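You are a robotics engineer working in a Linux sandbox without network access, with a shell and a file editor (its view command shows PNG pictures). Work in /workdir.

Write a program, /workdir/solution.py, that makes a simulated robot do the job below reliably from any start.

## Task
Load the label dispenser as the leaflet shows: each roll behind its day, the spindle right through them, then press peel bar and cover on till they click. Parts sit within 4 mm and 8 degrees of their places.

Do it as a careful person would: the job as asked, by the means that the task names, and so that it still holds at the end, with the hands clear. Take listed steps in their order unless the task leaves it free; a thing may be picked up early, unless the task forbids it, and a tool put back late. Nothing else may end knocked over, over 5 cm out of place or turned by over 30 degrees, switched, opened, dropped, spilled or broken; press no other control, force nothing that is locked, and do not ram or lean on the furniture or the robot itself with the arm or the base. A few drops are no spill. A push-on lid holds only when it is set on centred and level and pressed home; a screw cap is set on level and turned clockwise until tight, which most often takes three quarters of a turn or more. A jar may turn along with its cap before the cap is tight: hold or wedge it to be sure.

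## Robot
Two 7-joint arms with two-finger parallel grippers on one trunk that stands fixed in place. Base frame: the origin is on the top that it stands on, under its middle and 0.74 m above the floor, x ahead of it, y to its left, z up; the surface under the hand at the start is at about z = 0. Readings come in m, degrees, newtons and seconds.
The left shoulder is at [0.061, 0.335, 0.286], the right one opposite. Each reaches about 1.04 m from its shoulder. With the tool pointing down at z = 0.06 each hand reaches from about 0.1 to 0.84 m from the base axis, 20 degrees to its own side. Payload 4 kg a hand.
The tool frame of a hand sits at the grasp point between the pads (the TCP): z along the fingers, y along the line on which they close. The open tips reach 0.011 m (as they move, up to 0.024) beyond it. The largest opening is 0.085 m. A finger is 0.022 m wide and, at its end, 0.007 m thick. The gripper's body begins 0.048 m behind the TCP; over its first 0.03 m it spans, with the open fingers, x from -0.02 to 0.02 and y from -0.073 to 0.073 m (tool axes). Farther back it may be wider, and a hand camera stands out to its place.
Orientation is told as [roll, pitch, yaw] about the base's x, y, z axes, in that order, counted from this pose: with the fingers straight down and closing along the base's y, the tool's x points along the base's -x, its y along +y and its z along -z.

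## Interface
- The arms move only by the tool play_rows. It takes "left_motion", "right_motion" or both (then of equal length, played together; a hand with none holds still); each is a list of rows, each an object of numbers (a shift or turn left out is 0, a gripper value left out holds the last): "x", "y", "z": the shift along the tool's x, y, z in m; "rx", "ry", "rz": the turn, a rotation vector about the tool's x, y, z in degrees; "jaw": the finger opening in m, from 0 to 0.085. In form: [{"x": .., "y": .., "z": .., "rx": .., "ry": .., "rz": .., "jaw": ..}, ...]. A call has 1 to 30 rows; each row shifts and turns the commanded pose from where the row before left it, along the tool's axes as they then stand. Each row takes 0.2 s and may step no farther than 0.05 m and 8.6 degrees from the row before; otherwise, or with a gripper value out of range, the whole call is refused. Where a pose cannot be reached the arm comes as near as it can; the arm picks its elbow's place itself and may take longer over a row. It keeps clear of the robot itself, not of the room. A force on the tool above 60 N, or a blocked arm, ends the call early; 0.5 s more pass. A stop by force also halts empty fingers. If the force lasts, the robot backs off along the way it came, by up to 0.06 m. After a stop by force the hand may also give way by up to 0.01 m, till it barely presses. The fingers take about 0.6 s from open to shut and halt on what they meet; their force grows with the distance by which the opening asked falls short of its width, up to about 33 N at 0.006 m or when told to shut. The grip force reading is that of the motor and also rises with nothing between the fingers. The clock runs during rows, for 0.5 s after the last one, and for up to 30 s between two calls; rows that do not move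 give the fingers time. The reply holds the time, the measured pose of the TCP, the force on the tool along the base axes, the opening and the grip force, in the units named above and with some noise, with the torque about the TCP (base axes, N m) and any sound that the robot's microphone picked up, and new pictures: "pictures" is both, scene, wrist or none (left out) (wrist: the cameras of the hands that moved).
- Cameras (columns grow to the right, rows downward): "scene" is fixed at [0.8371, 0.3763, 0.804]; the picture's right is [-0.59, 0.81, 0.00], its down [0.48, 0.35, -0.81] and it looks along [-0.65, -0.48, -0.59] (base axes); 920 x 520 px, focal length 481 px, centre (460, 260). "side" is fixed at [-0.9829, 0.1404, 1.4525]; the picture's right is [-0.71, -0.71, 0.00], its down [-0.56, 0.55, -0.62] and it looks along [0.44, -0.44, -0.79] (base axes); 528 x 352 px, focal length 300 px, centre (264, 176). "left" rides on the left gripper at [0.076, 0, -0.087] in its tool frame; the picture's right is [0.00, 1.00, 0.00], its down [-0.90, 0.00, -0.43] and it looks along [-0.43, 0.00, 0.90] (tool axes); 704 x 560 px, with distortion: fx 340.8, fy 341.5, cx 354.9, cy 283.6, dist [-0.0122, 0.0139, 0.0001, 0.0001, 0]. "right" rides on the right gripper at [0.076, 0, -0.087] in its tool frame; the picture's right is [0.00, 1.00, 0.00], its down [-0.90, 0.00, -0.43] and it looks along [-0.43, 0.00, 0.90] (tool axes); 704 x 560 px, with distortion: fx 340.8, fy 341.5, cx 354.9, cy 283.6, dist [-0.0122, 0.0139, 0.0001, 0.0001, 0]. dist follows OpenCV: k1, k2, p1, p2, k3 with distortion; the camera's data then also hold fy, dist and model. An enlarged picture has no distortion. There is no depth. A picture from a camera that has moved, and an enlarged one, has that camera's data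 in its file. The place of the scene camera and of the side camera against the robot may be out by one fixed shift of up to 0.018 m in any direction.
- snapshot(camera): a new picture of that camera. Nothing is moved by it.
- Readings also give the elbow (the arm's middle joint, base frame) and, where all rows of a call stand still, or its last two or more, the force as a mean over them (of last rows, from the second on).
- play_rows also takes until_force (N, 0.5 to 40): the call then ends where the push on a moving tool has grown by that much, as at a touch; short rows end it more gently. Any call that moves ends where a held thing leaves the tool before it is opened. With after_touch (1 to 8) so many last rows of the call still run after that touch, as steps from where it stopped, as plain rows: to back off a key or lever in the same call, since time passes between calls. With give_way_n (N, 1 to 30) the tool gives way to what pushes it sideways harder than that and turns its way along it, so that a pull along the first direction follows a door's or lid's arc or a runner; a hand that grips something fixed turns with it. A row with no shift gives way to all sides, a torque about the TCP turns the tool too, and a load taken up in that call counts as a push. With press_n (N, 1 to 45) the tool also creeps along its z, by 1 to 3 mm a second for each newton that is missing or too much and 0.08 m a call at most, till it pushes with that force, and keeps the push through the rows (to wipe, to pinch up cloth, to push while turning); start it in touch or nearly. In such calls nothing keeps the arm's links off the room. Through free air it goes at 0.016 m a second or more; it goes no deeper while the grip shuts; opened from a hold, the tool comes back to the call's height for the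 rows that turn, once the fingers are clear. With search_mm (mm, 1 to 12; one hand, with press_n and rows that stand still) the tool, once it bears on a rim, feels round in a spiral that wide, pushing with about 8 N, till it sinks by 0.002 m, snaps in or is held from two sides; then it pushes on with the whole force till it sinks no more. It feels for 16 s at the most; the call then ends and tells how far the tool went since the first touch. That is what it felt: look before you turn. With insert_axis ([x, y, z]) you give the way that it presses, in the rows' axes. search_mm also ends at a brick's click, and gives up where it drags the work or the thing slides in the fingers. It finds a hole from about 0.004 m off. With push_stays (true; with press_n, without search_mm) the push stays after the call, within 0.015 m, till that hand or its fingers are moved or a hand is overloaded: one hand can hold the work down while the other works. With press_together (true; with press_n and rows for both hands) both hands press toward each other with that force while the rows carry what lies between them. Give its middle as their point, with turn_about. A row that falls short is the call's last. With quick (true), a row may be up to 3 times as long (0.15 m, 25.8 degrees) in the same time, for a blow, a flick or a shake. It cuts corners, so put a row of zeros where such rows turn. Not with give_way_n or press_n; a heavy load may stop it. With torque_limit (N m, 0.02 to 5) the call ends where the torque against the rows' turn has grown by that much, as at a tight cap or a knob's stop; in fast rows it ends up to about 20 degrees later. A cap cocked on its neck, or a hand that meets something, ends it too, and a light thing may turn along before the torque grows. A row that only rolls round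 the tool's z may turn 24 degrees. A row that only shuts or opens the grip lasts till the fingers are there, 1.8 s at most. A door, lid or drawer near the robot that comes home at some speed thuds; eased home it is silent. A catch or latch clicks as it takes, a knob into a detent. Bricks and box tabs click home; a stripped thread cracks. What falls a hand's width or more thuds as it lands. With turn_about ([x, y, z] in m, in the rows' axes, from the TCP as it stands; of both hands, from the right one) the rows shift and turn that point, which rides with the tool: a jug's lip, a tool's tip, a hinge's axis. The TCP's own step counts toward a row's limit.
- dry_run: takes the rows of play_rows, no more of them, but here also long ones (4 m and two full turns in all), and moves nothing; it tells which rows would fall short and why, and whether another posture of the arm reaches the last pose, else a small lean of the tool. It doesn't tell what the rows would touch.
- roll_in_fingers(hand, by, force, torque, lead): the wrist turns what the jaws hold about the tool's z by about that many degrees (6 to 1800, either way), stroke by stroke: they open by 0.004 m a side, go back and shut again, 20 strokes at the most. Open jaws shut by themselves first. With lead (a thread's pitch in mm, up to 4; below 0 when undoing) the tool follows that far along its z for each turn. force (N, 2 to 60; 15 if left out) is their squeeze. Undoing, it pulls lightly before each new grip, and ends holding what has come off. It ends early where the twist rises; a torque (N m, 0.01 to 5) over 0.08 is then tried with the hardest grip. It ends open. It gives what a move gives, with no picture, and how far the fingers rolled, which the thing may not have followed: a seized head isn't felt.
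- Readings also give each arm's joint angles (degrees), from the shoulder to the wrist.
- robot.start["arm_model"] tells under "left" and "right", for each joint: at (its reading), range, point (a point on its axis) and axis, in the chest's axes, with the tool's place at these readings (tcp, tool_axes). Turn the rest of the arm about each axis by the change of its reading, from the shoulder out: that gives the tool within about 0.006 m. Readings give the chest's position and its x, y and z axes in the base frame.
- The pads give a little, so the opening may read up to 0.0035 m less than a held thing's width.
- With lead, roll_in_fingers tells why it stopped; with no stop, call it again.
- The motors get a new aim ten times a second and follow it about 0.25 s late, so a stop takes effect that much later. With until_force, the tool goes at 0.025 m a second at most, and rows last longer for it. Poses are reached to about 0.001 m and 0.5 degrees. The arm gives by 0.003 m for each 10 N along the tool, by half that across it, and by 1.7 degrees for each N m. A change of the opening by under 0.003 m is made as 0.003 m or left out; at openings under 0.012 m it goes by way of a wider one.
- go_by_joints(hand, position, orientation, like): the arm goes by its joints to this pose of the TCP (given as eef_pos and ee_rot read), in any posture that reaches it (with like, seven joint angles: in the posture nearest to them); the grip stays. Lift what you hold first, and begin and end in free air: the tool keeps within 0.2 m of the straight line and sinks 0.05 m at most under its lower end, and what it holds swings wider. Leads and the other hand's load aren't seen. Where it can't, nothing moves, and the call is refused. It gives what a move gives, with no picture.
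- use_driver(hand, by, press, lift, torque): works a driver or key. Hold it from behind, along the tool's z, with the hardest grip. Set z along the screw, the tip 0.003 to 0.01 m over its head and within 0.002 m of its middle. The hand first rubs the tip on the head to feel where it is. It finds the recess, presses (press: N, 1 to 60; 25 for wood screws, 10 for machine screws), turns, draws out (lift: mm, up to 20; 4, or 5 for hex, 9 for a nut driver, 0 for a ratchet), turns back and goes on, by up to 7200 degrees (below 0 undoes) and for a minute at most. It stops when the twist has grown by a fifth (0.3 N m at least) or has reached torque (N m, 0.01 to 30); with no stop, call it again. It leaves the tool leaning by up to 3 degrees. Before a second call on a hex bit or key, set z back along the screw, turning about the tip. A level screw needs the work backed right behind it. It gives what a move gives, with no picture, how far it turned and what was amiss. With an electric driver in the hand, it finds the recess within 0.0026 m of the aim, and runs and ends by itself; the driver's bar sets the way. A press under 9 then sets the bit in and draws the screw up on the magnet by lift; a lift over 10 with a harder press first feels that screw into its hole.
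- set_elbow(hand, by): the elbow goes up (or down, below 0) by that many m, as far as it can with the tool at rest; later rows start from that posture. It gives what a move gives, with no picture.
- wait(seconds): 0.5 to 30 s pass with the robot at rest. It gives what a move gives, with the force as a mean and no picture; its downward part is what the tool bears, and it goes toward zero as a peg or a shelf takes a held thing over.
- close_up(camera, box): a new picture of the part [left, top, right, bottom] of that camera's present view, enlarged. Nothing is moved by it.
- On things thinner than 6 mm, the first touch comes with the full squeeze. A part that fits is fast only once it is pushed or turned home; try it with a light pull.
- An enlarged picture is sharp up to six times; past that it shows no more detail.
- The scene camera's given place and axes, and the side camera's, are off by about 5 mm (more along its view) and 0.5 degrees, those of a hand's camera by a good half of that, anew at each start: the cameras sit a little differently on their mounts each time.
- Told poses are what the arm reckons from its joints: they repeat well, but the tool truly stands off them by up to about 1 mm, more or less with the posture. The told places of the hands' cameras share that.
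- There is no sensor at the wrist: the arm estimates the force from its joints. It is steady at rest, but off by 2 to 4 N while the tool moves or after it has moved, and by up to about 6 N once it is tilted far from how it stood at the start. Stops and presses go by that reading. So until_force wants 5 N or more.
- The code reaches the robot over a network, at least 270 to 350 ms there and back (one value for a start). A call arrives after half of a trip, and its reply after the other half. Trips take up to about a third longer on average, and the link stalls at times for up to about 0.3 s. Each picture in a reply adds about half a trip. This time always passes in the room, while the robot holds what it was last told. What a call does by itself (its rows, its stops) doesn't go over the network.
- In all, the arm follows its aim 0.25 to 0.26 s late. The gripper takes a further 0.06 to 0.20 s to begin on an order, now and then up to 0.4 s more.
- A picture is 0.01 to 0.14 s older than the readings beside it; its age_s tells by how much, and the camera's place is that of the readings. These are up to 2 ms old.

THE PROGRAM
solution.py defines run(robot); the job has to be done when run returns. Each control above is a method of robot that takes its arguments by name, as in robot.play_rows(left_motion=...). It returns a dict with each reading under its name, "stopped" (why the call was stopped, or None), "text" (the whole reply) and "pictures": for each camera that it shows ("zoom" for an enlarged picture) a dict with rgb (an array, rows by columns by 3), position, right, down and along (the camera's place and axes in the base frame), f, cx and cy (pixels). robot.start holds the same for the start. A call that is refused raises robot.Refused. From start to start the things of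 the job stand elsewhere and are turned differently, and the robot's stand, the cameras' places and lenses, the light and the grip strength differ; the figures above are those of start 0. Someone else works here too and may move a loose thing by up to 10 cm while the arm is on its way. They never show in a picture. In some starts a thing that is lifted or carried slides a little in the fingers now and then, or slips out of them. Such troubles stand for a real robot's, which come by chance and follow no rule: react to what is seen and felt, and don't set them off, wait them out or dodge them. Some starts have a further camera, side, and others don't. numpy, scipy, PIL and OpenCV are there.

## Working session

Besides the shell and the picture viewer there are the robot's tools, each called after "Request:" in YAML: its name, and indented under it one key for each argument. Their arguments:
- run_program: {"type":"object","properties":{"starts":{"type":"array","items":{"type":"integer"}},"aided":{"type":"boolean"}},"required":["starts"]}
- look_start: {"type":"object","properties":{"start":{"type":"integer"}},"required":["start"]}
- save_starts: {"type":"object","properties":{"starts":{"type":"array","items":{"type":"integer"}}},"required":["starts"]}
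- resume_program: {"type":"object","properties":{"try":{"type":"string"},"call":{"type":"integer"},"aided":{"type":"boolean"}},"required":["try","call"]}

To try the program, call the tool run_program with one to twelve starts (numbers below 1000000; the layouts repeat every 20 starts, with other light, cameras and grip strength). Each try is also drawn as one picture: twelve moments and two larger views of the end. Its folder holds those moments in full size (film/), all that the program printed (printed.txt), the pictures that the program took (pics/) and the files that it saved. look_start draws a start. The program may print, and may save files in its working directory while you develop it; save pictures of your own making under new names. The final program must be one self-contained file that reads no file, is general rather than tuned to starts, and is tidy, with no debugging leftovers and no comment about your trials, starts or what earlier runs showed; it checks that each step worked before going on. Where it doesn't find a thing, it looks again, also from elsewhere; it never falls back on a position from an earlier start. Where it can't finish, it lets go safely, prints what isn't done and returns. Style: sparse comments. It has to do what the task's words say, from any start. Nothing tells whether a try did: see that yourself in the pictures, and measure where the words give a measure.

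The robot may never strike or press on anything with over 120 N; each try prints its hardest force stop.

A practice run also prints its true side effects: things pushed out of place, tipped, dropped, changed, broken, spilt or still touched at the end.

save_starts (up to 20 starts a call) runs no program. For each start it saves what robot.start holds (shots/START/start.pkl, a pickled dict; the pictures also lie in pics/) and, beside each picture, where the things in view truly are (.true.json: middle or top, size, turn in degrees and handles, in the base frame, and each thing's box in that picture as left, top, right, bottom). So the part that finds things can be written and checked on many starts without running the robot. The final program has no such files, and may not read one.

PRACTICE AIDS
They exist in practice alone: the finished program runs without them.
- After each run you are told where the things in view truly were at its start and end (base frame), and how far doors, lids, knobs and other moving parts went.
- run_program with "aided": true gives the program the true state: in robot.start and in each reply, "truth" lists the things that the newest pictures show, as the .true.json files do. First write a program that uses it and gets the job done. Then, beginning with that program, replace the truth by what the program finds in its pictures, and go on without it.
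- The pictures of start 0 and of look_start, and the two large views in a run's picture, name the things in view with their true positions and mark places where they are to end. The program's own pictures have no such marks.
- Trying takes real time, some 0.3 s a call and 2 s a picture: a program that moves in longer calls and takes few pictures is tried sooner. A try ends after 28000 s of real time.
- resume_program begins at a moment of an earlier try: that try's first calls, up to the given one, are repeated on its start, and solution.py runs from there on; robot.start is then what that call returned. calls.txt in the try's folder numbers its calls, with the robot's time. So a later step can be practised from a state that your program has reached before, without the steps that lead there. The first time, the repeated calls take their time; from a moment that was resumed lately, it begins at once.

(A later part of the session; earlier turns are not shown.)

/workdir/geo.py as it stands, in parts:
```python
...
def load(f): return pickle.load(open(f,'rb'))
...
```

View /workdir/tmp/a.png

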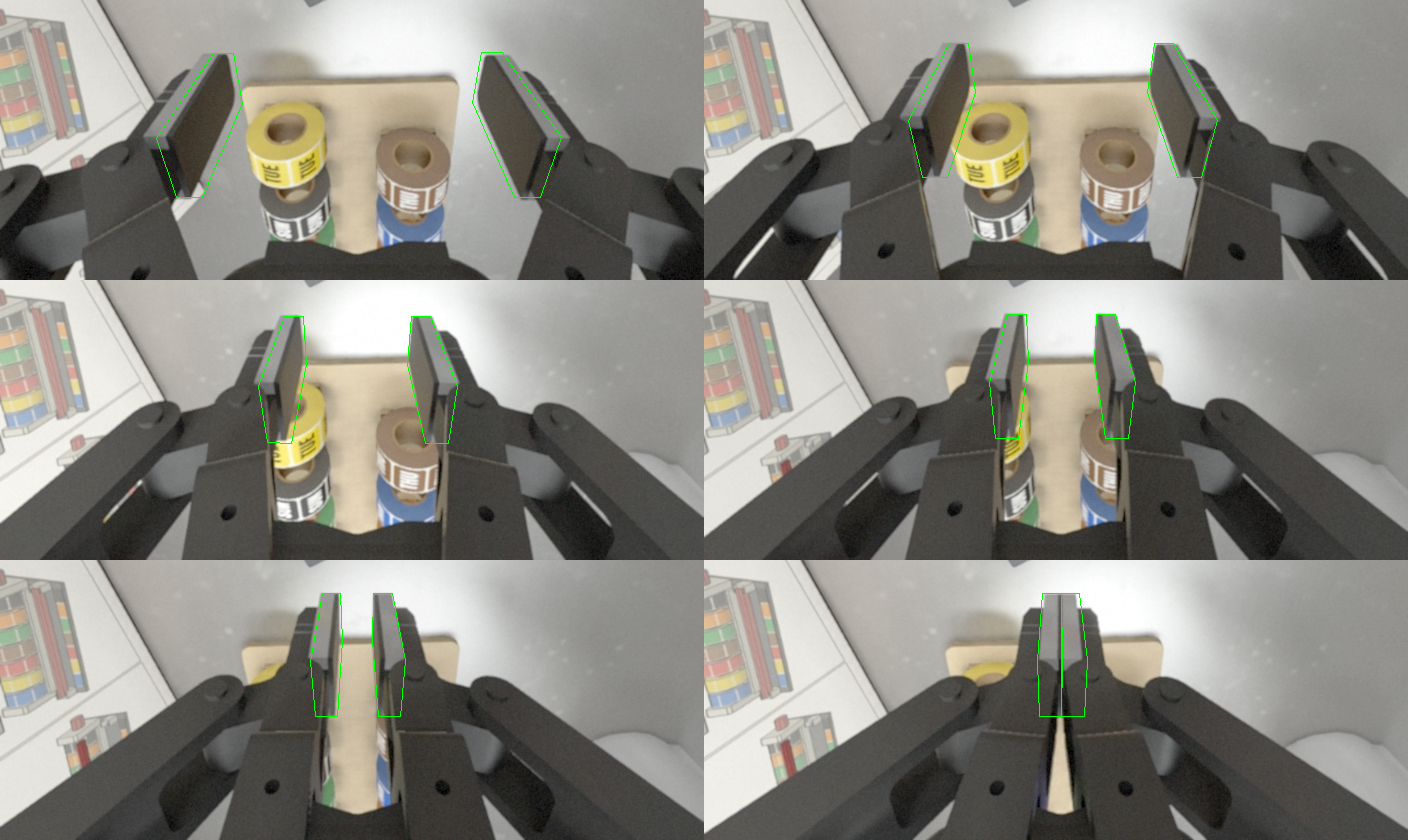

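```bash
mkdir -p /workdir/src; cd /workdir/src; cat > a_base.py <<'EOF'
"""Load a day-label dispenser: seven rolls, the spindle, the peel bar and the cover."""
from itertools import combinations, product

import cv2
import numpy as np
from scipy.optimize import least_squares
from scipy.spatial.transform import Rotation

MM = 0.001
X, Y, Z = np.eye(3)
TOOL_DOWN = np.diag([-1.0, 1.0, -1.0, 1.0])


class Failed(Exception):
    """A step did not work."""


# ---------------------------------------------------------------- poses (4 x 4)

def unit(v):
    return v / (np.linalg.norm(v, axis=-1, keepdims=True) + 1e-12)


def wrap(degrees, period=360):
    return (degrees + period / 2) % period - period / 2


def pose_of(position=(0, 0, 0), axes=np.eye(3)):
    pose = np.eye(4)
    pose[:3, :3], pose[:3, 3] = axes, position
    return pose


def shift(x=0.0, y=0.0, z=0.0):
    return pose_of((x, y, z))


def turn(axis, degrees):
    return pose_of(axes=Rotation.from_rotvec(np.radians(degrees) * np.asarray(axis)).as_matrix())


def flat(x, y, z, yaw):
    return shift(x, y, z) @ turn(Z, yaw)


def from_step(step):
    return pose_of(step[:3], Rotation.from_rotvec(step[3:]).as_matrix())


def to_step(pose):
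    return np.r_[pose[:3, 3], Rotation.from_matrix(pose[:3, :3]).as_rotvec()]


def inv(pose):
    return pose_of(-pose[:3, :3].T @ pose[:3, 3], pose[:3, :3].T)


def apply(pose, points):
    return np.asarray(points) @ pose[:3, :3].T + pose[:3, 3]


def yaw_of(pose):
    return np.degrees(np.arctan2(pose[1, 0], pose[0, 0]))


def gap(a, b):
    """Distance and angle (degrees) between two poses."""
    step = to_step(inv(a) @ b)
    return np.linalg.norm(step[:3]), np.degrees(np.linalg.norm(step[3:]))


def at_height(pose, z):
    return shift(z=z - pose[2, 3]) @ pose


def box_corners(xs, ys, zs):
    return np.array(list(product(xs, ys, zs)), float)
EOF
cat > c_hand.py <<'EOF'


# ---------------------------------------------------------------- the arms

WRIST = 0.3095                  # from the wrist's centre to the grasp point
WRIST_RANGE = (0.26, 0.715)     # its usable distance from the shoulder


def tip_reach(opening):
    """How far the finger tips stand beyond the grasp point."""
    return 0.011 + 0.0133 * (1 - min(opening / 0.085, 1.0) ** 2.3)


def yaw_and_lean(tool):
    """A tool's orientation as a turn about the vertical followed by a lean."""
    lean = np.cross(-Z, tool[:3, 2])
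    lean = unit(lean) * np.arctan2(np.linalg.norm(lean), -tool[2, 2])
    return yaw_of(from_step(np.r_[0, 0, 0, -lean]) @ tool @ TOOL_DOWN), lean


def tool_pose(position, yaw, lean=(0, 0, 0)):
    return from_step(np.r_[position, lean]) @ turn(Z, yaw) @ TOOL_DOWN


class Hand:
    def __init__(self, robot, name):
        self.robot, self.name = robot, name
        self.side = 1 if name == "left" else -1
        self.reply = robot.start
        self.aim = self.pose
        model = robot.start["arm_model"][name]["point"]
        self.shoulder = np.r_[model[0][:2], model[1][2]] + robot.start["chest position"]
        picture = robot.start["pictures"].get(name) or robot.snapshot(camera=name)["pictures"][name]
        self.lens = picture
        self.bracket = inv(self.pose) @ camera_pose(picture)
        self.mount = np.eye(4)
        self.gain = white_balance(picture["rgb"])

    def read(self, key):
        return self.reply[f"{self.name}_{key}"]

    @property
    def pose(self):
        axes = Rotation.from_euler("xyz", self.read("ee_rot"), degrees=True).as_matrix()
        return pose_of(self.read("eef_pos"), axes) @ TOOL_DOWN

    @property
    def opening(self):
        return self.read("gripper_width")

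    @property
    def force(self):
        return np.array(self.read("contact_force"))

    def wrist(self, tool):
        return apply(tool, -WRIST * Z) - self.shoulder

    def bearing(self, tool):
        x, y, _ = self.wrist(tool)
        return np.degrees(np.arctan2(y, x))

    def twist(self, tool):
        """The last joint's angle at this pose, with the elbow up."""
        return wrap(180 + self.side * (self.bearing(tool) - yaw_and_lean(tool)[0]))

    def reaches(self, tool):
        span = np.linalg.norm(self.wrist(tool))
        return WRIST_RANGE[0] < span < WRIST_RANGE[1] and abs(self.twist(tool)) < 150

    def play(self, poses, jaw=None, **options):
        """Run through the poses; False if the arm stopped or fell short."""
        for first in range(0, len(poses), 30):
            rows = []
            for pose in poses[first:first + 30]:
                step = to_step(inv(self.aim) @ pose) * [1, 1, 1, *[180 / np.pi] * 3]
                rows.append(dict(zip(("x", "y", "z", "rx", "ry", "rz"), step.tolist())))
                self.aim = pose
            if jaw is not None and first == 0:
                rows[0]["jaw"] = float(jaw)
            self.reply = self.robot.play_rows(**{f"{self.name}_motion": rows}, **options)
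            distance, angle = gap(self.aim, self.pose)
            if self.reply["stopped"] or distance > 0.008 or angle > 4 or "out of reach" in self.reply["text"]:
                self.aim = self.pose
                return False
        return True

    def line(self, goal, step=0.02, jaw=None, **options):
        distance, angle = gap(self.aim, goal)
        count = int(max(distance / step, angle / 5)) + 1
        start, spin = self.aim, to_step(inv(self.aim) @ goal)[3:]
        poses = [pose_of(start[:3, 3] + s * (goal - start)[:3, 3],
                         start[:3, :3] @ Rotation.from_rotvec(s * spin).as_matrix())
                 for s in np.arange(1, count + 1) / count]
        return self.play(poses, jaw, **options)

    def route(self, goal):
        """Eased poses to the goal, turning the way the wrist allows and clearing the shoulder."""
        start = self.aim
        (yaw0, lean0), (yaw1, lean1) = yaw_and_lean(start), yaw_and_lean(goal)
        joint = self.read("joint angles")[6]
        twist = joint + wrap(self.twist(start) - joint)
        sweep = self.bearing(goal) - self.bearing(start) - self.side * (self.twist(goal) - twist)
        sweep += wrap(yaw1 - yaw0 - sweep)
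        angle = np.hypot(sweep, np.degrees(np.linalg.norm(lean1 - lean0)))
        count = int(max(gap(start, goal)[0] / 0.028, angle / 6.2)) + 3
        while True:
            speed = np.minimum(1, np.minimum(np.arange(count) + 0.5, count - 0.5 - np.arange(count)) / 2.5)
            poses = []
            for s in np.cumsum(speed) / speed.sum():
                pose = tool_pose(start[:3, 3] + s * (goal - start)[:3, 3], yaw0 + s * sweep,
                                 lean0 + s * (lean1 - lean0))
                x, y, z = self.wrist(pose)
                room = (WRIST_RANGE[0] - 0.005) ** 2 - x * x - y * y
                poses.append(shift(z=max(0.0, np.sqrt(room) - z)) @ pose if room > 0 else pose)
            poses[-1] = goal
            steps = np.array([gap(a, b) for a, b in zip([start] + poses, poses)])
            if (steps.max(0) < (0.045, 8.4)).all() or count > 120:
                return poses
            count += 2

    def travel(self, goal, jaw=None):
        if not self.play(self.route(goal), jaw):
            return False
        self.aim = self.aim @ from_step(0.3 * to_step(inv(self.aim) @ self.pose))
        return True

    def set_jaw(self, opening):
        self.play([self.aim], jaw=opening)
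        return self.opening

    def restore_posture(self, goal):
        """Go by the joints to a high pose, with the elbow up."""
        x, y, _ = self.wrist(goal)
        like = [-self.side * self.bearing(goal), 15, 0, 90, 0, 75, self.twist(goal)]
        angles = Rotation.from_matrix((goal @ TOOL_DOWN)[:3, :3]).as_euler("xyz", degrees=True)
        try:
            self.reply = self.robot.go_by_joints(hand=self.name, position=goal[:3, 3].tolist(),
                                                 orientation=angles.tolist(), like=[float(a) for a in like])
        except self.robot.Refused:
            return self.travel(goal)
        self.aim = self.pose
        return True

    def view_pose(self, target, distance, yaw, slant=0.0):
        """The tool's pose whose camera looks at the target, slant degrees off the vertical."""
        camera = self.bracket @ self.mount
        pitch = np.degrees(np.arctan2(-camera[0, 2], camera[2, 2]))
        tool = turn(Z, yaw) @ turn(Y, pitch - slant) @ TOOL_DOWN
        return shift(*(target - apply(tool @ camera, distance * Z))) @ tool

    def look(self, points=None):
        """A picture, enlarged to the given points if there are any."""
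        size = np.array(self.lens["rgb"].shape[1::-1])
        if points is not None:
            seen = project(self.lens, self.aim @ self.bracket @ self.mount, points)
            low, high = np.clip(seen.min(0) - 14, 0, size), np.clip(seen.max(0) + 14, 0, size)
            extent = size * max(((high - low) / size).max(), 0.25)
            if extent[0] < 0.85 * size[0]:
                low = np.clip((low + high - extent) / 2, 0, size - extent)
                reply = self.robot.close_up(camera=self.name, box=[int(v) for v in (*low, *(low + extent))])
                return View(self, reply["pictures"]["zoom"])
        return View(self, self.robot.snapshot(camera=self.name)["pictures"][self.name])
EOF
cat > b_view.py <<'EOF'


# ---------------------------------------------------------------- pictures

def camera_pose(picture):
    axes = np.stack([picture["right"], picture["down"], picture["along"]], 1)
    return pose_of(picture["position"], Rotation.from_matrix(axes).as_matrix())


def project(lens, camera, points):
    local = apply(inv(camera), points)
    x, y = (local[..., i] / np.maximum(local[..., 2], 1e-3) for i in (0, 1))
    if lens.get("dist") is not None:
        k1, k2, p1, p2, k3 = lens["dist"]
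        r = np.minimum(x * x + y * y, 4.0)
        k = 1 + r * (k1 + r * (k2 + r * k3))
        x, y = x * k + 2 * p1 * x * y + p2 * (r + 2 * x * x), y * k + p1 * (r + 2 * y * y) + 2 * p2 * x * y
    return np.stack([lens["f"] * x + lens["cx"], lens.get("fy", lens["f"]) * y + lens["cy"]], -1)


def white_balance(rgb):
    """Gains that make the commonest pale colour neutral."""
    pixels = rgb[::4, ::4].reshape(-1, 3).astype(float)
    pixels = pixels[(pixels.min(1) > 60) & (pixels.max(1) < 235) & (pixels.min(1) > 0.75 * pixels.max(1))]
    if len(pixels) < 100:
        return np.ones(3, np.float32)
    return (1 / np.median(pixels / pixels.mean(1, keepdims=True), 0)).astype(np.float32)


class View:
    def __init__(self, hand, picture):
        self.hand, self.lens, self.opening = hand, picture, hand.opening
EOF
cat > dev.py <<'EOF'


# ======== development only
import pickle as _pk, time as _tm
_log = open("log.txt", "a")
def log(*a):
    print(*a, file=_log); _log.flush()
def fmt(p):
    return "%s yaw %.2f" % (np.round(p[:3, 3] * 1000, 1), yaw_of(p))
class Spy:
    def __init__(self, robot):
        self.r = robot; self.start = robot.start; self.Refused = robot.Refused; self.n = 0; self.truth = {t['name']: t for t in robot.start.get('truth') or []}
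    def __getattr__(self, name):
        f = getattr(self.r, name)
        def call(**kw):
            self.n += 1
            try:
                r = f(**kw)
            except self.Refused as e:
                log("   #%d %s REFUSED %s" % (self.n, name, e)); self.n -= 1; raise
            for t in r.get('truth') or []: self.truth[t['name']] = t
            h = kw.get('hand') or ('left' if 'left_motion' in kw else 'right' if 'right_motion' in kw else None)
            if h and h + '_eef_pos' in r:
                extra = [l for l in r['text'].split('\n') if not l.startswith(('t:', 'left_', 'right_', 'chest', 'left joints', 'right joints', 'truth'))]
                log("   #%d t=%.0f %s %s %s %s F%s w%.1f j%s %s %s" % (self.n, r['t'], h[0], np.round(np.array(r[h + '_eef_pos']) * 1000, 1), r[h + '_ee_rot'], {k: v for k, v in kw.items() if 'motion' not in k and k not in ('hand', 'like', 'position', 'orientation')} or '', r[h + '_contact_force'], r[h + '_gripper_width'] * 1000, [int(j) for j in r[h + '_joint angles']], r['stopped'] or '', extra or ''))
            return r
        return call
_view_init = View.__init__
_count = [0]
def _spy_init(self, hand, picture):
    _view_init(self, hand, picture)
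    _count[0] += 1; self.index = _count[0]
    log("   view %d (call %d)" % (self.index, hand.robot.n))
    pic = dict(picture); pic['rgb'] = cv2.imencode('.png', picture['rgb'])[1]
    _pk.dump(dict(picture=pic, name=hand.name, opening=hand.opening, bracket=hand.bracket, mount=hand.mount, gain=hand.gain, truth=dict(hand.robot.truth), lens={k: v for k, v in hand.lens.items() if k != 'rgb'}), open("v%03d.pkl" % self.index, "wb"))
View.__init__ = _spy_init
EOF
cat > t_gather.py <<'EOF'
def run(robot):
    robot = Spy(robot)
    L, R = Hand(robot, 'left'), Hand(robot, 'right')
    for h in (L, R):
        h.line(at_height(h.aim, max(h.aim[2, 3], 0.33)), 0.04)
    for h in (L, R):
        h.restore_posture(tool_pose([0.38, h.side * 0.42, 0.32], h.side * 90))
    T = robot.truth
    for h in (L, R):
        home = h.aim
        for y in (0.45, 0.15):
            h.travel(h.view_pose(np.array([0.31, h.side * y, 0]), 0.40, h.side * 90)); h.look()
        d = T['label dispenser']; D = flat(*d['centre'][:2], 0.007, d['yaw'])
        pts = apply(D, box_corners((-.11, .11), (-.065, .04), (0,)))
        for yaw, slant, dist in ((20, 0, 0.29), (110, 20, 0.29), (190, 10, 0.29)):
            g = h.view_pose(D[:3, 3], dist, h.side * yaw, slant)
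            log('reaches', h.reaches(g), h.twist(g), np.linalg.norm(h.wrist(g)))
            h.travel(g); h.look(pts)
        if h is L:
            for n in ('thursday', 'sunday', 'saturday'):
                t = T[n + ' label roll']; c = np.array(t['centre'])
                g = tool_pose(c + [0, 0, 0.09], t['yaw'] + 90) @ turn(X, 0)
                g = shift(*c) @ turn(Y, 12) @ shift(*-c) @ g
                h.travel(g); h.look(c + box_corners(*[(-.04, .04)] * 3))
        else:
            c = np.array(T['peel bar']['centre'])
            h.travel(h.view_pose(c + [0, 0.03, 0], 0.3, -90)); h.look(c + box_corners((-.08, .1), (-.15, .15), (0,)))
            h.travel(h.view_pose(c, 0.27, -180, 10)); h.look(c + box_corners((-.08, .1), (-.15, .15), (0,)))
        h.travel(home)
EOF
cd ..; cat src/a_base.py src/b_view.py src/c_hand.py src/dev.py src/t_gather.py > solution.py
```

```text
(no output)
```

Request:
run_program:
  starts: [1,2,7,11,13,16]
  aided: true

```text
start 1: the program ran to its end; ended at 83 s after 36 calls; force stops 0; side effects: none; picture: runs/006_start1/film.png
truly, at the start (base frame, m): label dispenser middle [0.257, 0.014, 0.032], turned -151.0 degrees; monday label roll middle [0.257, 0.294, 0.034], turned 2.0 degrees; tuesday label roll middle [0.346, 0.213, 0.034], turned 2.0 degrees; wednesday label roll middle [0.34, 0.381, 0.034], turned 2.0 degrees; thursday label roll middle [0.259, 0.238, 0.034], turned 2.0 degrees; friday label roll middle [0.342, 0.325, 0.034], turned 2.0 degrees; saturday label roll middle [0.255, 0.35, 0.034], turned 2.0 degrees; sunday label roll middle [0.344, 0.269, 0.034], turned 2.0 degrees; roll spindle middle [0.316, -0.272, 0.021], turned 180.0 degrees; peel bar middle [0.35, -0.27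, 0.023], turned -90.0 degrees; dispenser cover middle [0.417, -0.27, 0.025], turned -90.0 degrees; parts rest middle [0.375, -0.27, 0.01], turned -90.0 degrees; label dispenser leaflet middle [0.565, 0.117, 0.133], turned -79.0 degrees; roll board middle [0.3, 0.295, 0.007], turned -88.0 degrees
truly, at the end (base frame, m): label dispenser middle [0.257, 0.014, 0.032], turned -151.0 degrees; monday label roll middle [0.257, 0.294, 0.034], turned 2.0 degrees; tuesday label roll middle [0.346, 0.213, 0.034], turned 2.0 degrees; wednesday label roll middle [0.34, 0.381, 0.034], turned 2.0 degrees; thursday label roll middle [0.259, 0.238, 0.034], turned 2.0 degrees; friday label roll middle [0.342, 0.325, 0.034], turned 2.0 degrees; saturday label roll middle [0.255, 0.35, 0.034], turned 2.0 degrees; sunday label roll middle [0.344, 0.269, 0.034], turned 2.0 degrees; roll spindle middle [0.316, -0.272, 0.021], turned 180.0 degrees; peel bar middle [0.35, -0.27, 0.023], turned -90.0 degrees; dispenser cover middle [0.417, -0.27, 0.025], turned -90.0 degrees; roll board middle [0.3, 0.295, 0.007], turned -88.0 degrees; parts rest middle [0.375, -0.27, 0.01], turned -90.0 degrees; green t-shirt middle [0.392, -0.677, 0.044], its own corners (two of the hem, then the upper outer ends) [[0.297, -0.687, 0.005], [0.402, -0.658, 0.002], [0.312, -0.807, 0.012], [0.322, -0.617, 0.001]], the middle of its top edge [0.503, -0.71, 0.005], 12% lying open; label dispenser leaflet middle [0.565, 0.117, 0.133], turned -79.0 degrees

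start 2: the program ran to its end; ended at 90 s after 36 calls; force stops 0; side effects: none; picture: runs/006_start2/film.png
truly, at the start (base frame, m): label dispenser middle [0.333, 0.137, 0.032], turned 84.0 degrees; monday label roll middle [0.249, 0.391, 0.034], turned 10.0 degrees; tuesday label roll middle [0.349, 0.324, 0.034], turned 10.0 degrees; wednesday label roll middle [0.319, 0.489, 0.034], turned 10.0 degrees; thursday label roll middle [0.259, 0.336, 0.034], turned 10.0 degrees; friday label roll middle [0.329, 0.434, 0.034], turned 10.0 degrees; saturday label roll middle [0.239, 0.446, 0.034], turned 10.0 degrees; sunday label roll middle [0.339, 0.379, 0.034], turned 10.0 degrees; roll spindle middle [0.315, -0.174, 0.021], turned 179.0 degrees; peel bar middle [0.349, -0.172, 0.023], turned -91.0 degrees; dispenser cover middle [0.416, -0.173, 0.025], turned -91.0 degrees; label dispenser leaflet middle [0.582, 0.077, 0.133], turned -87.0 degrees; parts rest middle [0.374, -0.173, 0.01], turned -91.0 degrees; roll board middle [0.292, 0.399, 0.007], turned -80.0 degrees
truly, at the end (base frame, m): label dispenser middle [0.333, 0.137, 0.032], turned 84.0 degrees; monday label roll middle [0.249, 0.391, 0.034], turned 10.0 degrees; tuesday label roll middle [0.349, 0.324, 0.034], turned 10.0 degrees; wednesday label roll middle [0.319, 0.489, 0.034], turned 10.0 degrees; thursday label roll middle [0.259, 0.336, 0.034], turned 10.0 degrees; friday label roll middle [0.329, 0.434, 0.034], turned 10.0 degrees; saturday label roll middle [0.239, 0.446, 0.034], turned 10.0 degrees; sunday label roll middle [0.339, 0.379, 0.034], turned 10.0 degrees; roll spindle middle [0.315, -0.174, 0.021], turned 179.0 degrees; peel bar middle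 [0.349, -0.172, 0.023], turned -91.0 degrees; dispenser cover middle [0.416, -0.173, 0.025], turned -91.0 degrees; green t-shirt middle [0.392, -0.578, 0.044], its own corners (two of the hem, then the upper outer ends) [[0.297, -0.587, 0.005], [0.402, -0.558, 0.002], [0.311, -0.707, 0.012], [0.322, -0.518, 0.001]], the middle of its top edge [0.503, -0.61, 0.005], 12% lying open; roll board middle [0.292, 0.399, 0.007], turned -80.0 degrees; parts rest middle [0.374, -0.173, 0.01], turned -91.0 degrees

start 7: the program ran to its end; ended at 78 s after 36 calls; force stops 0; side effects: none; picture: runs/006_start7/film.png
truly, at the start (base frame, m): label dispenser middle [0.248, 0.014, 0.032], turned -99.0 degrees; monday label roll middle [0.245, 0.284, 0.034], turned 10.0 degrees; tuesday label roll middle [0.344, 0.217, 0.034], turned 10.0 degrees; wednesday label roll middle [0.315, 0.382, 0.034], turned 10.0 degrees; thursday label roll middle [0.255, 0.229, 0.034], turned 10.0 degrees; friday label roll middle [0.325, 0.327, 0.034], turned 10.0 degrees; saturday label roll middle [0.235, 0.339, 0.034], turned 10.0 degrees; sunday label roll middle [0.334, 0.272, 0.034], turned 10.0 degrees; roll spindle middle [0.316, -0.272, 0.021], turned 180.0 degrees; peel bar middle [0.358, -0.252, 0.023], turned 90.0 degrees; dispenser cover middle [0.417, -0.27, 0.025], turned -90.0 degrees; parts rest middle [0.375, -0.27, 0.01], turned -90.0 degrees; label dispenser leaflet middle [0.582, 0.042, 0.133], turned -92.0 degrees; roll board middle [0.287, 0.292, 0.007], turned -80.0 degrees
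truly, at the end (base frame, m): label dispenser middle [0.248, 0.014, 0.032], turned -99.0 degrees; monday label roll middle [0.245, 0.284, 0.034], turned 10.0 degrees; tuesday label roll middle [0.344, 0.217, 0.034], turned 10.0 degrees; wednesday label roll middle [0.315, 0.382, 0.034], turned 10.0 degrees; thursday label roll middle [0.255, 0.229, 0.034], turned 10.0 degrees; friday label roll middle [0.325, 0.327, 0.034], turned 10.0 degrees; saturday label roll middle [0.235, 0.339, 0.034], turned 10.0 degrees; sunday label roll middle [0.334, 0.272, 0.034], turned 10.0 degrees; roll spindle middle [0.316, -0.272, 0.021], turned 180.0 degrees; peel bar middle [0.358, -0.252, 0.023], turned 90.0 degrees; dispenser cover middle [0.417, -0.27, 0.025], turned -90.0 degrees; parts rest middle [0.375, -0.27, 0.01], turned -90.0 degrees; roll board middle [0.287, 0.292, 0.007], turned -80.0 degrees; green t-shirt middle [0.392, -0.677, 0.044], its own corners (two of the hem, then the upper outer ends) [[0.297, -0.687, 0.005], [0.402, -0.658, 0.002], [0.312, -0.807, 0.012], [0.322, -0.617, 0.001]], the middle of its top edge [0.503, -0.71, 0.005], 12% lying open

start 11: the program ran to its end; ended at 81 s after 36 calls; force stops 0; side effects: none; picture: runs/006_start11/film.png
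truly, at the start (base frame, m): label dispenser middle [0.28, 0.052, 0.032], turned 109.0 degrees; monday label roll middle [0.239, 0.313, 0.034], turned 1.0 degrees; tuesday label roll middle [0.327, 0.23, 0.034], turned 1.0 degrees; wednesday label roll middle [0.323, 0.398, 0.034], turned 1.0 degrees; thursday label roll middle [0.24, 0.257, 0.034], turned 1.0 degrees; friday label roll middle [0.324, 0.342, 0.034], turned 1.0 degrees; saturday label roll middle [0.238, 0.369, 0.034], turned 1.0 degrees; sunday label roll middle [0.325, 0.286, 0.034], turned 1.0 degrees; roll spindle middle [0.309, -0.288, 0.021], turned -177.0 degrees; peel bar middle [0.344, -0.284, 0.023], turned -87.0 degrees; dispenser cover middle [0.429, -0.374, 0.024], turned 91.0 degrees; label dispenser leaflet middle [0.584, -0.01, 0.133], turned -90.0 degrees; roll board middle [0.282, 0.314, 0.007], turned -89.0 degrees; parts rest middle [0.369, -0.283, 0.01], turned -87.0 degrees
truly, at the end (base frame, m): label dispenser middle [0.28, 0.052, 0.032], turned 109.0 degrees; monday label roll middle [0.239, 0.313, 0.034], turned 1.0 degrees; tuesday label roll middle [0.327, 0.23, 0.034], turned 1.0 degrees; wednesday label roll middle [0.323, 0.398, 0.034], turned 1.0 degrees; thursday label roll middle [0.24, 0.257, 0.034], turned 1.0 degrees; friday label roll middle [0.324, 0.342, 0.034], turned 1.0 degrees; saturday label roll middle [0.238, 0.369, 0.034], turned 1.0 degrees; sunday label roll middle [0.325, 0.286, 0.034], turned 1.0 degrees; roll spindle middle [0.309, -0.288, 0.021], turned -177.0 degrees; peel bar middle [0.344, -0.284, 0.023], turned -87.0 degrees; dispenser cover middle [0.429, -0.374, 0.024], turned 91.0 degrees; parts rest middle [0.369, -0.283, 0.01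], turned -87.0 degrees; roll board middle [0.282, 0.314, 0.007], turned -89.0 degrees; green t-shirt middle [0.392, -0.677, 0.044], its own corners (two of the hem, then the upper outer ends) [[0.297, -0.687, 0.005], [0.402, -0.658, 0.002], [0.312, -0.807, 0.012], [0.322, -0.617, 0.001]], the middle of its top edge [0.503, -0.71, 0.005], 12% lying open

start 13: the program ran to its end; ended at 90 s after 36 calls; force stops 0; side effects: none; picture: runs/006_start13/film.png
truly, at the start (base frame, m): label dispenser middle [0.289, 0.144, 0.032], turned -72.0 degrees; monday label roll middle [0.257, 0.416, 0.034], turned -5.0 degrees; tuesday label roll middle [0.335, 0.325, 0.034], turned -5.0 degrees; wednesday label roll middle [0.349, 0.493, 0.034], turned -5.0 degrees; thursday label roll middle [0.252, 0.36, 0.034], turned -5.0 degrees; friday label roll middle [0.345, 0.437, 0.034], turned -5.0 degrees; saturday label roll middle [0.261, 0.472, 0.034], turned -5.0 degrees; sunday label roll middle [0.34, 0.381, 0.034], turned -5.0 degrees; roll spindle middle [0.304, -0.164, 0.021], turned -177.0 degrees; peel bar middle [0.338, -0.16, 0.023], turned -87.0 degrees; dispenser cover middle [0.405, -0.157, 0.025], turned -87.0 degrees; label dispenser leaflet middle [0.583, 0.139, 0.133], turned -89.0 degrees; parts rest middle [0.363, -0.159, 0.01], turned -87.0 degrees; roll board middle [0.299, 0.413, 0.007], turned -95.0 degrees
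truly, at the end (base frame, m): label dispenser middle [0.289, 0.144, 0.032], turned -72.0 degrees; monday label roll middle [0.257, 0.416, 0.034], turned -5.0 degrees; tuesday label roll middle [0.335, 0.325, 0.034], turned -5.0 degrees; wednesday label roll middle [0.349, 0.493, 0.034], turned -5.0 degrees; thursday label roll middle [0.252, 0.36, 0.034], turned -5.0 degrees; friday label roll middle [0.345, 0.437, 0.034], turned -5.0 degrees; saturday label roll middle [0.261, 0.472, 0.034], turned -5.0 degrees; sunday label roll middle [0.34, 0.381, 0.034], turned -5.0 degrees; roll spindle middle [0.304, -0.164, 0.021], turned -177.0 degrees; peel bar middle [0.338, -0.16, 0.023], turned -87.0 degrees; dispenser cover middle [0.405, -0.157, 0.025], turned -87.0 degrees; green t-shirt middle [0.392, -0.578, 0.044], its own corners (two of the hem, then the upper outer ends) [[0.297, -0.587, 0.005], [0.402, -0.558, 0.002], [0.311, -0.707, 0.012], [0.322, -0.518, 0.001]], the middle of its top edge [0.503, -0.61, 0.005], 12% lying open; roll board middle [0.299, 0.413, 0.007], turned -95.0 degrees; parts rest middle [0.363, -0.159, 0.01], turned -87.0 degrees; label dispenser leaflet middle [0.583, 0.139, 0.133], turned -89.0 degrees

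start 16: the program ran to its end; ended at 82 s after 36 calls; force stops 0; side effects: none; picture: runs/006_start16/film.png
truly, at the start (base frame, m): label dispenser middle [0.251, -0.065, 0.032], turned -103.0 degrees; monday label roll middle [0.246, 0.214, 0.034], turned 2.0 degrees; tuesday label roll middle [0.335, 0.133, 0.034], turned 2.0 degrees; wednesday label roll middle [0.329, 0.301, 0.034], turned 2.0 degrees; thursday label roll middle [0.248, 0.158, 0.034], turned 2.0 degrees; friday label roll middle [0.331, 0.245, 0.034], turned 2.0 degrees; saturday label roll middle [0.244, 0.27, 0.034], turned 2.0 degrees; sunday label roll middle [0.333, 0.189, 0.034], turned 2.0 degrees; roll spindle middle [0.309, -0.399, 0.021], turned 178.0 degrees; peel bar middle [0.344, -0.397, 0.023], turned -92.0 degrees; dispenser cover middle [0.411, -0.4, 0.025], turned -92.0 degrees; label dispenser leaflet middle [0.542, 0.0, 0.133], turned -102.0 degrees; roll board middle [0.289, 0.216, 0.007], turned -88.0 degrees; parts rest middle [0.369, -0.398, 0.01], turned -92.0 degrees
truly, at the end (base frame, m): label dispenser middle [0.251, -0.065, 0.032], turned -103.0 degrees; monday label roll middle [0.246, 0.214, 0.034], turned 2.0 degrees; tuesday label roll middle [0.335, 0.133, 0.034], turned 2.0 degrees; wednesday label roll middle [0.329, 0.301, 0.034], turned 2.0 degrees; thursday label roll middle [0.248, 0.158, 0.034], turned 2.0 degrees; friday label roll middle [0.331, 0.245, 0.034], turned 2.0 degrees; saturday label roll middle [0.244, 0.27, 0.034], turned 2.0 degrees; sunday label roll middle [0.333, 0.189, 0.034], turned 2.0 degrees; roll spindle middle [0.309, -0.399, 0.021], turned 178.0 degrees; peel bar middle [0.344,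 -0.397, 0.023], turned -92.0 degrees; dispenser cover middle [0.411, -0.4, 0.025], turned -92.0 degrees; parts rest middle [0.369, -0.398, 0.01], turned -92.0 degrees; roll board middle [0.289, 0.216, 0.007], turned -88.0 degrees; green t-shirt middle [0.392, -0.777, 0.044], its own corners (two of the hem, then the upper outer ends) [[0.297, -0.787, 0.005], [0.402, -0.758, 0.002], [0.312, -0.907, 0.012], [0.322, -0.717, 0.001]], the middle of its top edge [0.503, -0.81, 0.005], 12% lying open
```

```bash
cd /workdir; grep -h -E "REFUSED|out of|reaches False" runs/006_*/log.txt | cut -c1-300; grep '#' runs/006_start16/log.txt | cut -c1-130 | awk '{print}' | head -24
cat > show.py <<'EOF'
import sys,pickle,cv2,numpy as np
def im(run,i):
    d=pickle.load(open(f'runs/{run}/v{i:03d}.pkl','rb')); return cv2.imdecode(d['picture']['rgb'],1)[:,:,::-1]
def sheet(ims,cols,w,out='tmp/a.png'):
    h=int(w*560/704); ims=[cv2.resize(np.ascontiguousarray(i),(w,h),interpolation=cv2.INTER_AREA) for i in ims]
    while len(ims)%cols: ims.append(ims[0]*0)
    cv2.imwrite(out,np.vstack([np.hstack(ims[i:i+cols]) for i in range(0,len(ims),cols)]))
if __name__=='__main__':
    # show.py cols width run:i,i,i ...
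    ims=[]
    for a in sys.argv[3:]:
        r,l=a.split(':'); ims+=[im(r,int(i)) for i in l.split(',')]
    sheet(ims,int(sys.argv[1]),int(sys.argv[2]))
EOF
python3 show.py 4 470 006_start1:1,4,6,14 006_start2:2,3,7,15 006_start11:9,11,8,14
```

```text
   #1 t=1 l [444.6 115.4 330.5] [-0.1, -0.1, 0.0]  F[-0.8, -0.5, -0.2] w85.2 j[2, 22, -40, 79, 14, 82, 137]  
   #2 t=2 r [ 366.8 -277.3  330. ] [0.0, 0.0, 0.0]  F[0.6, -0.4, -0.7] w85.2 j[117, -32, 71, 103, 30, 88, 130]  
   #3 t=5 l [379.6 420.2 319.8] [-0.1, -0.1, 90.0]  F[-0.7, -1.2, -0.5] w85.2 j[-25, 3, -9, 100, 0, 75, 105]  
   #4 t=12 r [ 380.  -420.1  320.3] [0.0, 0.1, -90.2]  F[0.2, 0.8, -0.7] w85.2 j[-17, 3, -2, 100, 0, 76, 105]  
   #5 t=14 l [310.5 480.5 290. ] [0.0, 25.6, 90.3]  F[-0.7, 0.6, 0.0] w85.2 j[-43, 12, 6, 101, -17, 86, 144]  
   #7 t=18 l [309.8 180.5 289.9] [0.1, 25.5, 90.2]  F[-0.8, -0.7, 0.1] w85.2 j[-16, -4, -18, 119, -29, 66, 100]  
   #9 t=23 l [278.5 -54.3 186. ] [-0.2, 25.7, 19.6]  F[-1.8, -0.4, -0.9] w85.2 j[20, 38, -38, 91, -2, 64, 107]  
   #11 t=28 l [261.8 -94.9 186.5] [-0.2, 5.6, 109.9]  F[-0.4, -1.1, 1.2] w85.2 j[59, 25, -6, 98, 3, 51, 3]  
   #13 t=32 l [251.5 -64.9 189.6] [-0.1, 15.5, -170.0]  F[-1.9, -0.6, 0.6] w85.2 j[88, 24, 19, 102, 9, 52, -86]  
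   #15 t=38 l [266.9 158.  121.8] [12.0, -0.5, 92.1]  F[-1.0, -1.1, 0.4] w85.2 j[26, 19, -6, 125, -6, 45, 59]  
   #17 t=40 l [351.4 189.8 121.8] [12.1, -0.5, 92.1]  F[-1.8, -0.4, 1.8] w85.2 j[18, 25, -4, 114, -3, 51, 68]  
   #19 t=43 l [262.8 269.7 122.2] [12.0, -0.5, 92.1]  F[-0.9, 0.5, 0.1] w85.2 j[9, 15, -3, 133, -2, 43, 76]  
   #21 t=47 l [379.8 420.1 319.9] [-0.2, 0.3, 90.0]  F[-0.3, -0.4, 0.9] w85.2 j[-8, 3, 8, 100, 0, 75, 107]  
   #22 t=49 r [ 309.3 -482.7  290.4] [0.3, 25.7, -89.7]  F[1.5, 0.2, 0.0] w85.2 j[-43, 12, 6, 101, -17, 86, 145]  
   #24 t=53 r [ 308.9 -183.   289.6] [0.1, 25.4, -89.7]  F[0.2, -1.1, 0.1] w85.2 j[-16, -4, -18, 119, -29, 66, 101]  
   #26 t=57 r [280.6 -77.1 186.5] [-0.1, 25.6, -19.8]  F[-0.1, -0.7, -1.0] w85.2 j[5, 28, -35, 106, -6, 63, 124]  
   #28 t=62 r [260.6 -36.1 187.1] [0.2, 5.7, -109.9]  F[0.9, -0.3, 0.0] w85.2 j[42, 12, -14, 118, 2, 44, 12]  
   #30 t=67 r [249.9 -64.7 190.1] [-0.1, 15.3, 169.8]  F[1.7, 1.4, -1.5] w85.2 j[67, 9, -1, 123, 21, 46, -93]  
   #32 t=72 r [ 343.6 -399.8  213.9] [-0.1, 25.5, -90.0]  F[1.0, 0.0, -0.6] w85.2 j[87, -48, 87, 116, 24, 68, 78]  
   #34 t=78 r [ 340.1 -396.3  186.9] [0.1, 15.5, -179.9]  F[0.5, 2.0, -1.5] w85.2 j[49, -8, 63, 138, 6, 30, 9]  
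   #36 t=82 r [ 379.8 -419.5  320.2] [0.0, 0.2, -90.2]  F[0.1, -0.7, -1.0] w85.2 j[91, -21, 86, 101, 21, 80, 80]  
```

View /workdir/tmp/a.png

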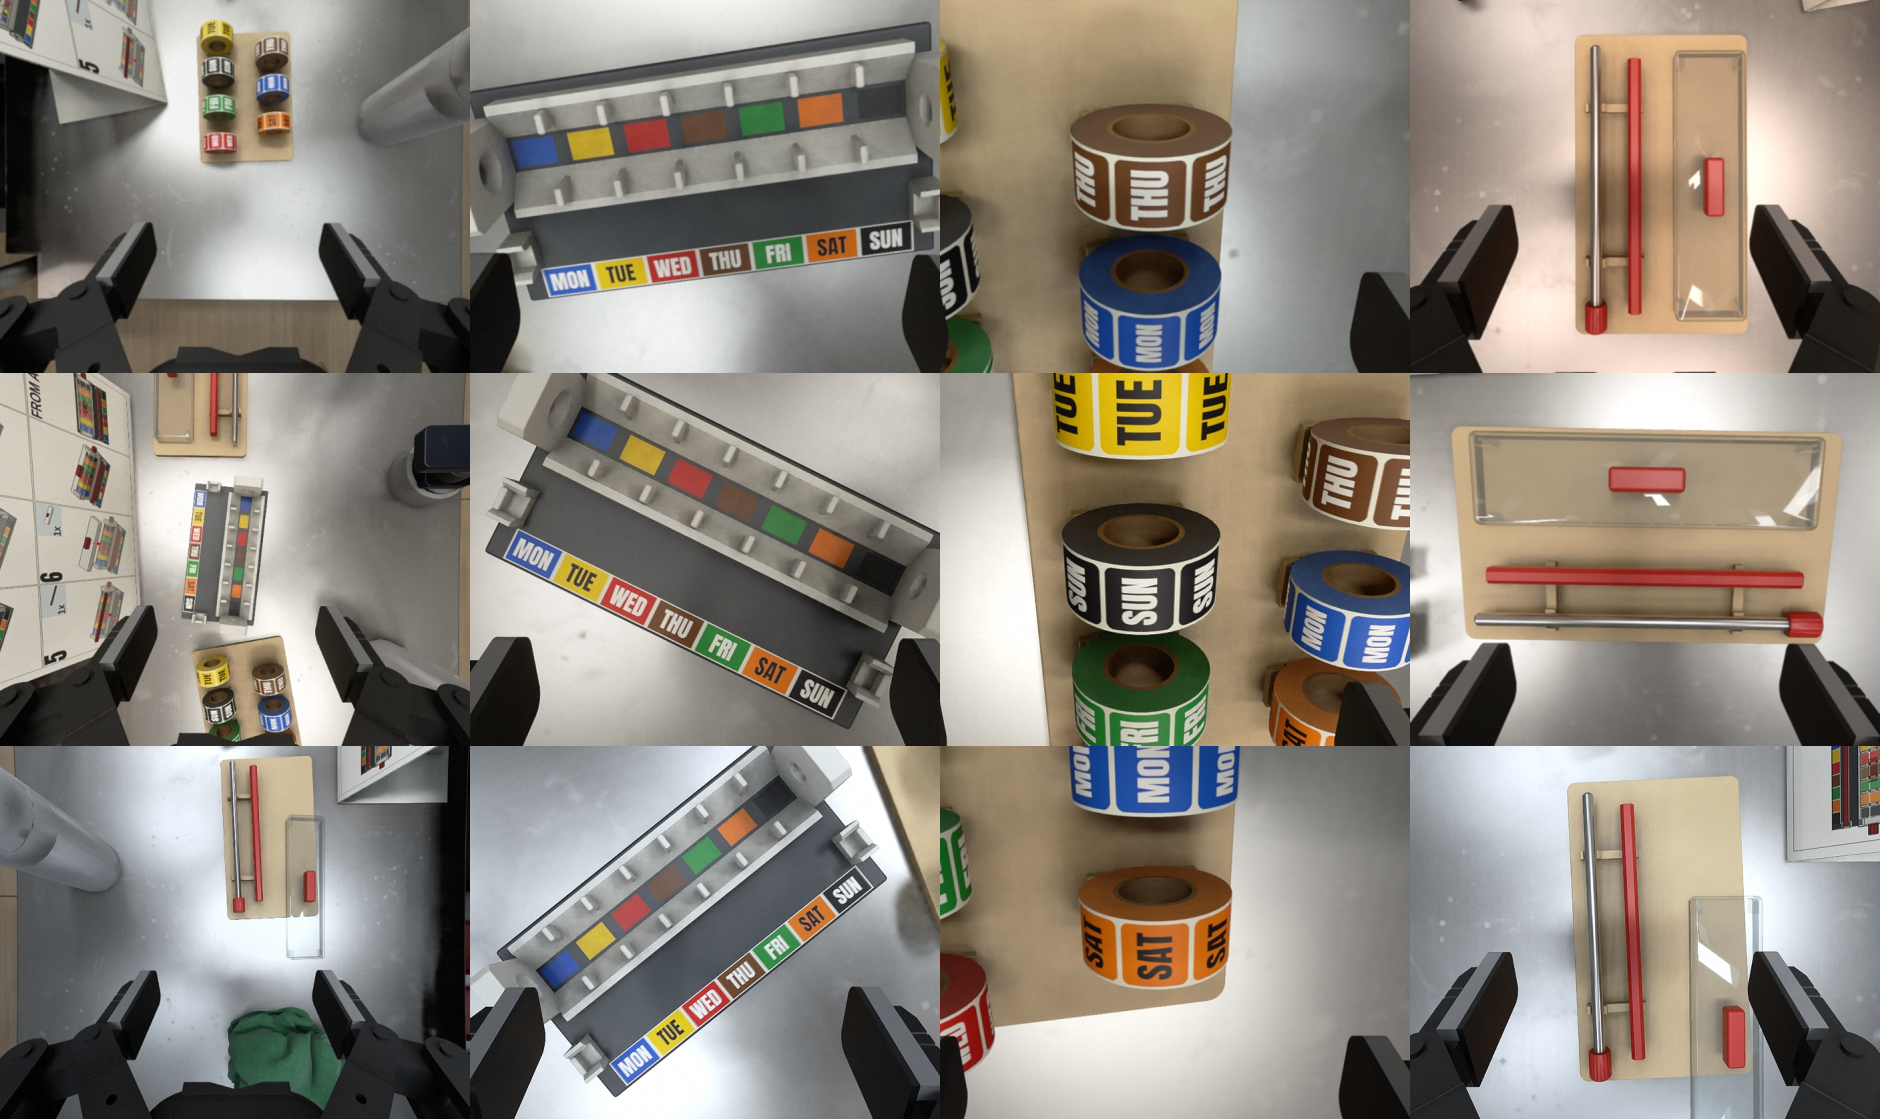

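```bash
cd /workdir; cat > offline.py <<'EOF'
import pickle,glob,cv2,numpy as np,types
def core(*parts):
    ns={}
    src=''.join(open(f'src/{p}.py').read() for p in parts)
    open('tmp/core.py','w').write(src)
    exec(compile(src,'tmp/core.py','exec'),ns); return ns
def rec(run,i):
    d=pickle.load(open(f'runs/{run}/v{i:03d}.pkl','rb')); d['picture']['rgb']=cv2.imdecode(d['picture']['rgb'],1); return d
def mkview(ns,run,i,hands=None):
    d=rec(run,i)
    h=hands.get(d['name']) if hands is not None else None
    if h is None:
        h=types.SimpleNamespace(name=d['name'],bracket=d['bracket'],mount=d['mount'],gain=d.get('gain'),lens=d['lens'])
        if hands is not None: hands[d['name']]=h
    h.opening=d['opening']
    v=ns['View'](h,d['picture']); v.truth=d['truth']; return v
EOF
cat > c1.py <<'EOF'
from offline import *
ns=core('a_base','b_view'); globals().update(ns)
np.set_printoptions(linewidth=200,precision=2,suppress=True)
for s in (1,2,7,11,13,16):
    run=f'006_start{s}'
    print(s,' '.join('%.2f/%.2f'%tuple(white_balance(rec(run,i)['picture']['rgb'])[[0,2]]) for i in range(1,16)))
# hue / saturation modes
for s,i in ((1,1),(1,6),(1,14),(2,3),(2,7),(11,8),(11,11),(13,7),(16,6),(7,6)):
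    rgb=rec(f'006_start{s}',i)['picture']['rgb']; im=cv2.GaussianBlur(rgb.astype(np.float32)*white_balance(rgb),(0,0),1)/255
    hsv=cv2.cvtColor(im,cv2.COLOR_RGB2HSV).reshape(-1,3); hsv=hsv[hsv[:,2]>.12]
    H=np.histogram2d((hsv[:,0]+30)%360,hsv[:,1],bins=(360,100),range=((0,360),(0,1)))[0]
    globals().setdefault('A',[]).append(np.log1p(H.T[::-1]))
img=np.vstack([np.hstack(A[i:i+2]) for i in range(0,10,2)]); img=cv2.resize((np.clip(img/6,0,1)*255).astype(np.uint8),None,fx=2.2,fy=1.6,interpolation=cv2.INTER_NEAREST)
img=cv2.applyColorMap(img,cv2.COLORMAP_INFERNO)
for k in (0,1):
  for h in (-20,-10,0,10,20,30,40,50,60,120,150,210,240):
    x=int((h+30+360*k)*2.2); cv2.line(img,(x,0),(x,800),(90,90,90)); cv2.putText(img,str(h),(x-6,10),0,.3,(255,255,255))
for r in range(5):
  for s_ in (.25,.5,.75): cv2.line(img,(0,int((r+1-s_)*160)),(1600,int((r+1-s_)*160)),(60,60,60))
  cv2.line(img,(0,r*160),(1600,r*160),(255,255,255))
cv2.imwrite('tmp/a.png',img)
EOF
python3 c1.py
```

```text
1 0.99/1.02 0.99/1.02 1.00/1.01 0.99/1.02 0.99/1.02 1.00/1.01 1.00/1.01 1.01/1.00 0.91/1.09 0.91/1.10 0.91/1.09 0.91/1.09 0.91/1.09 0.91/1.09 0.91/1.09
2 0.97/1.05 0.96/1.05 0.97/1.04 0.96/1.05 0.97/1.04 0.96/1.05 0.97/1.04 0.97/1.04 0.98/1.03 0.97/1.04 0.97/1.03 0.97/1.03 0.97/1.03 0.98/1.03 0.97/1.03
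7 1.00/1.00 1.00/1.00 1.00/0.99 1.00/1.00 1.00/1.00 1.00/1.00 1.01/0.99 1.00/1.00 0.97/1.03 0.96/1.04 0.97/1.03 0.97/1.03 0.97/1.04 0.97/1.03 0.97/1.03
11 0.98/1.03 0.98/1.03 0.98/1.02 0.98/1.03 0.98/1.02 0.98/1.03 0.98/1.03 0.98/1.03 1.03/0.97 1.03/0.98 1.03/0.97 1.03/0.97 1.03/0.97 1.03/0.97 1.02/0.98
13 1.11/0.92 1.11/0.92 1.11/0.91 1.12/0.91 1.11/0.92 0.98/1.07 0.98/1.06 0.98/1.06 1.06/0.95 1.06/0.95 1.06/0.95 1.06/0.95 1.06/0.95 1.06/0.95 1.05/0.95
16 0.96/1.04 0.95/1.05 0.96/1.03 0.96/1.03 0.96/1.03 0.96/1.04 0.96/1.04 0.96/1.04 1.02/0.98 1.01/0.99 1.02/0.97 1.02/0.97 1.02/0.97 1.02/0.97 1.01/0.99
```

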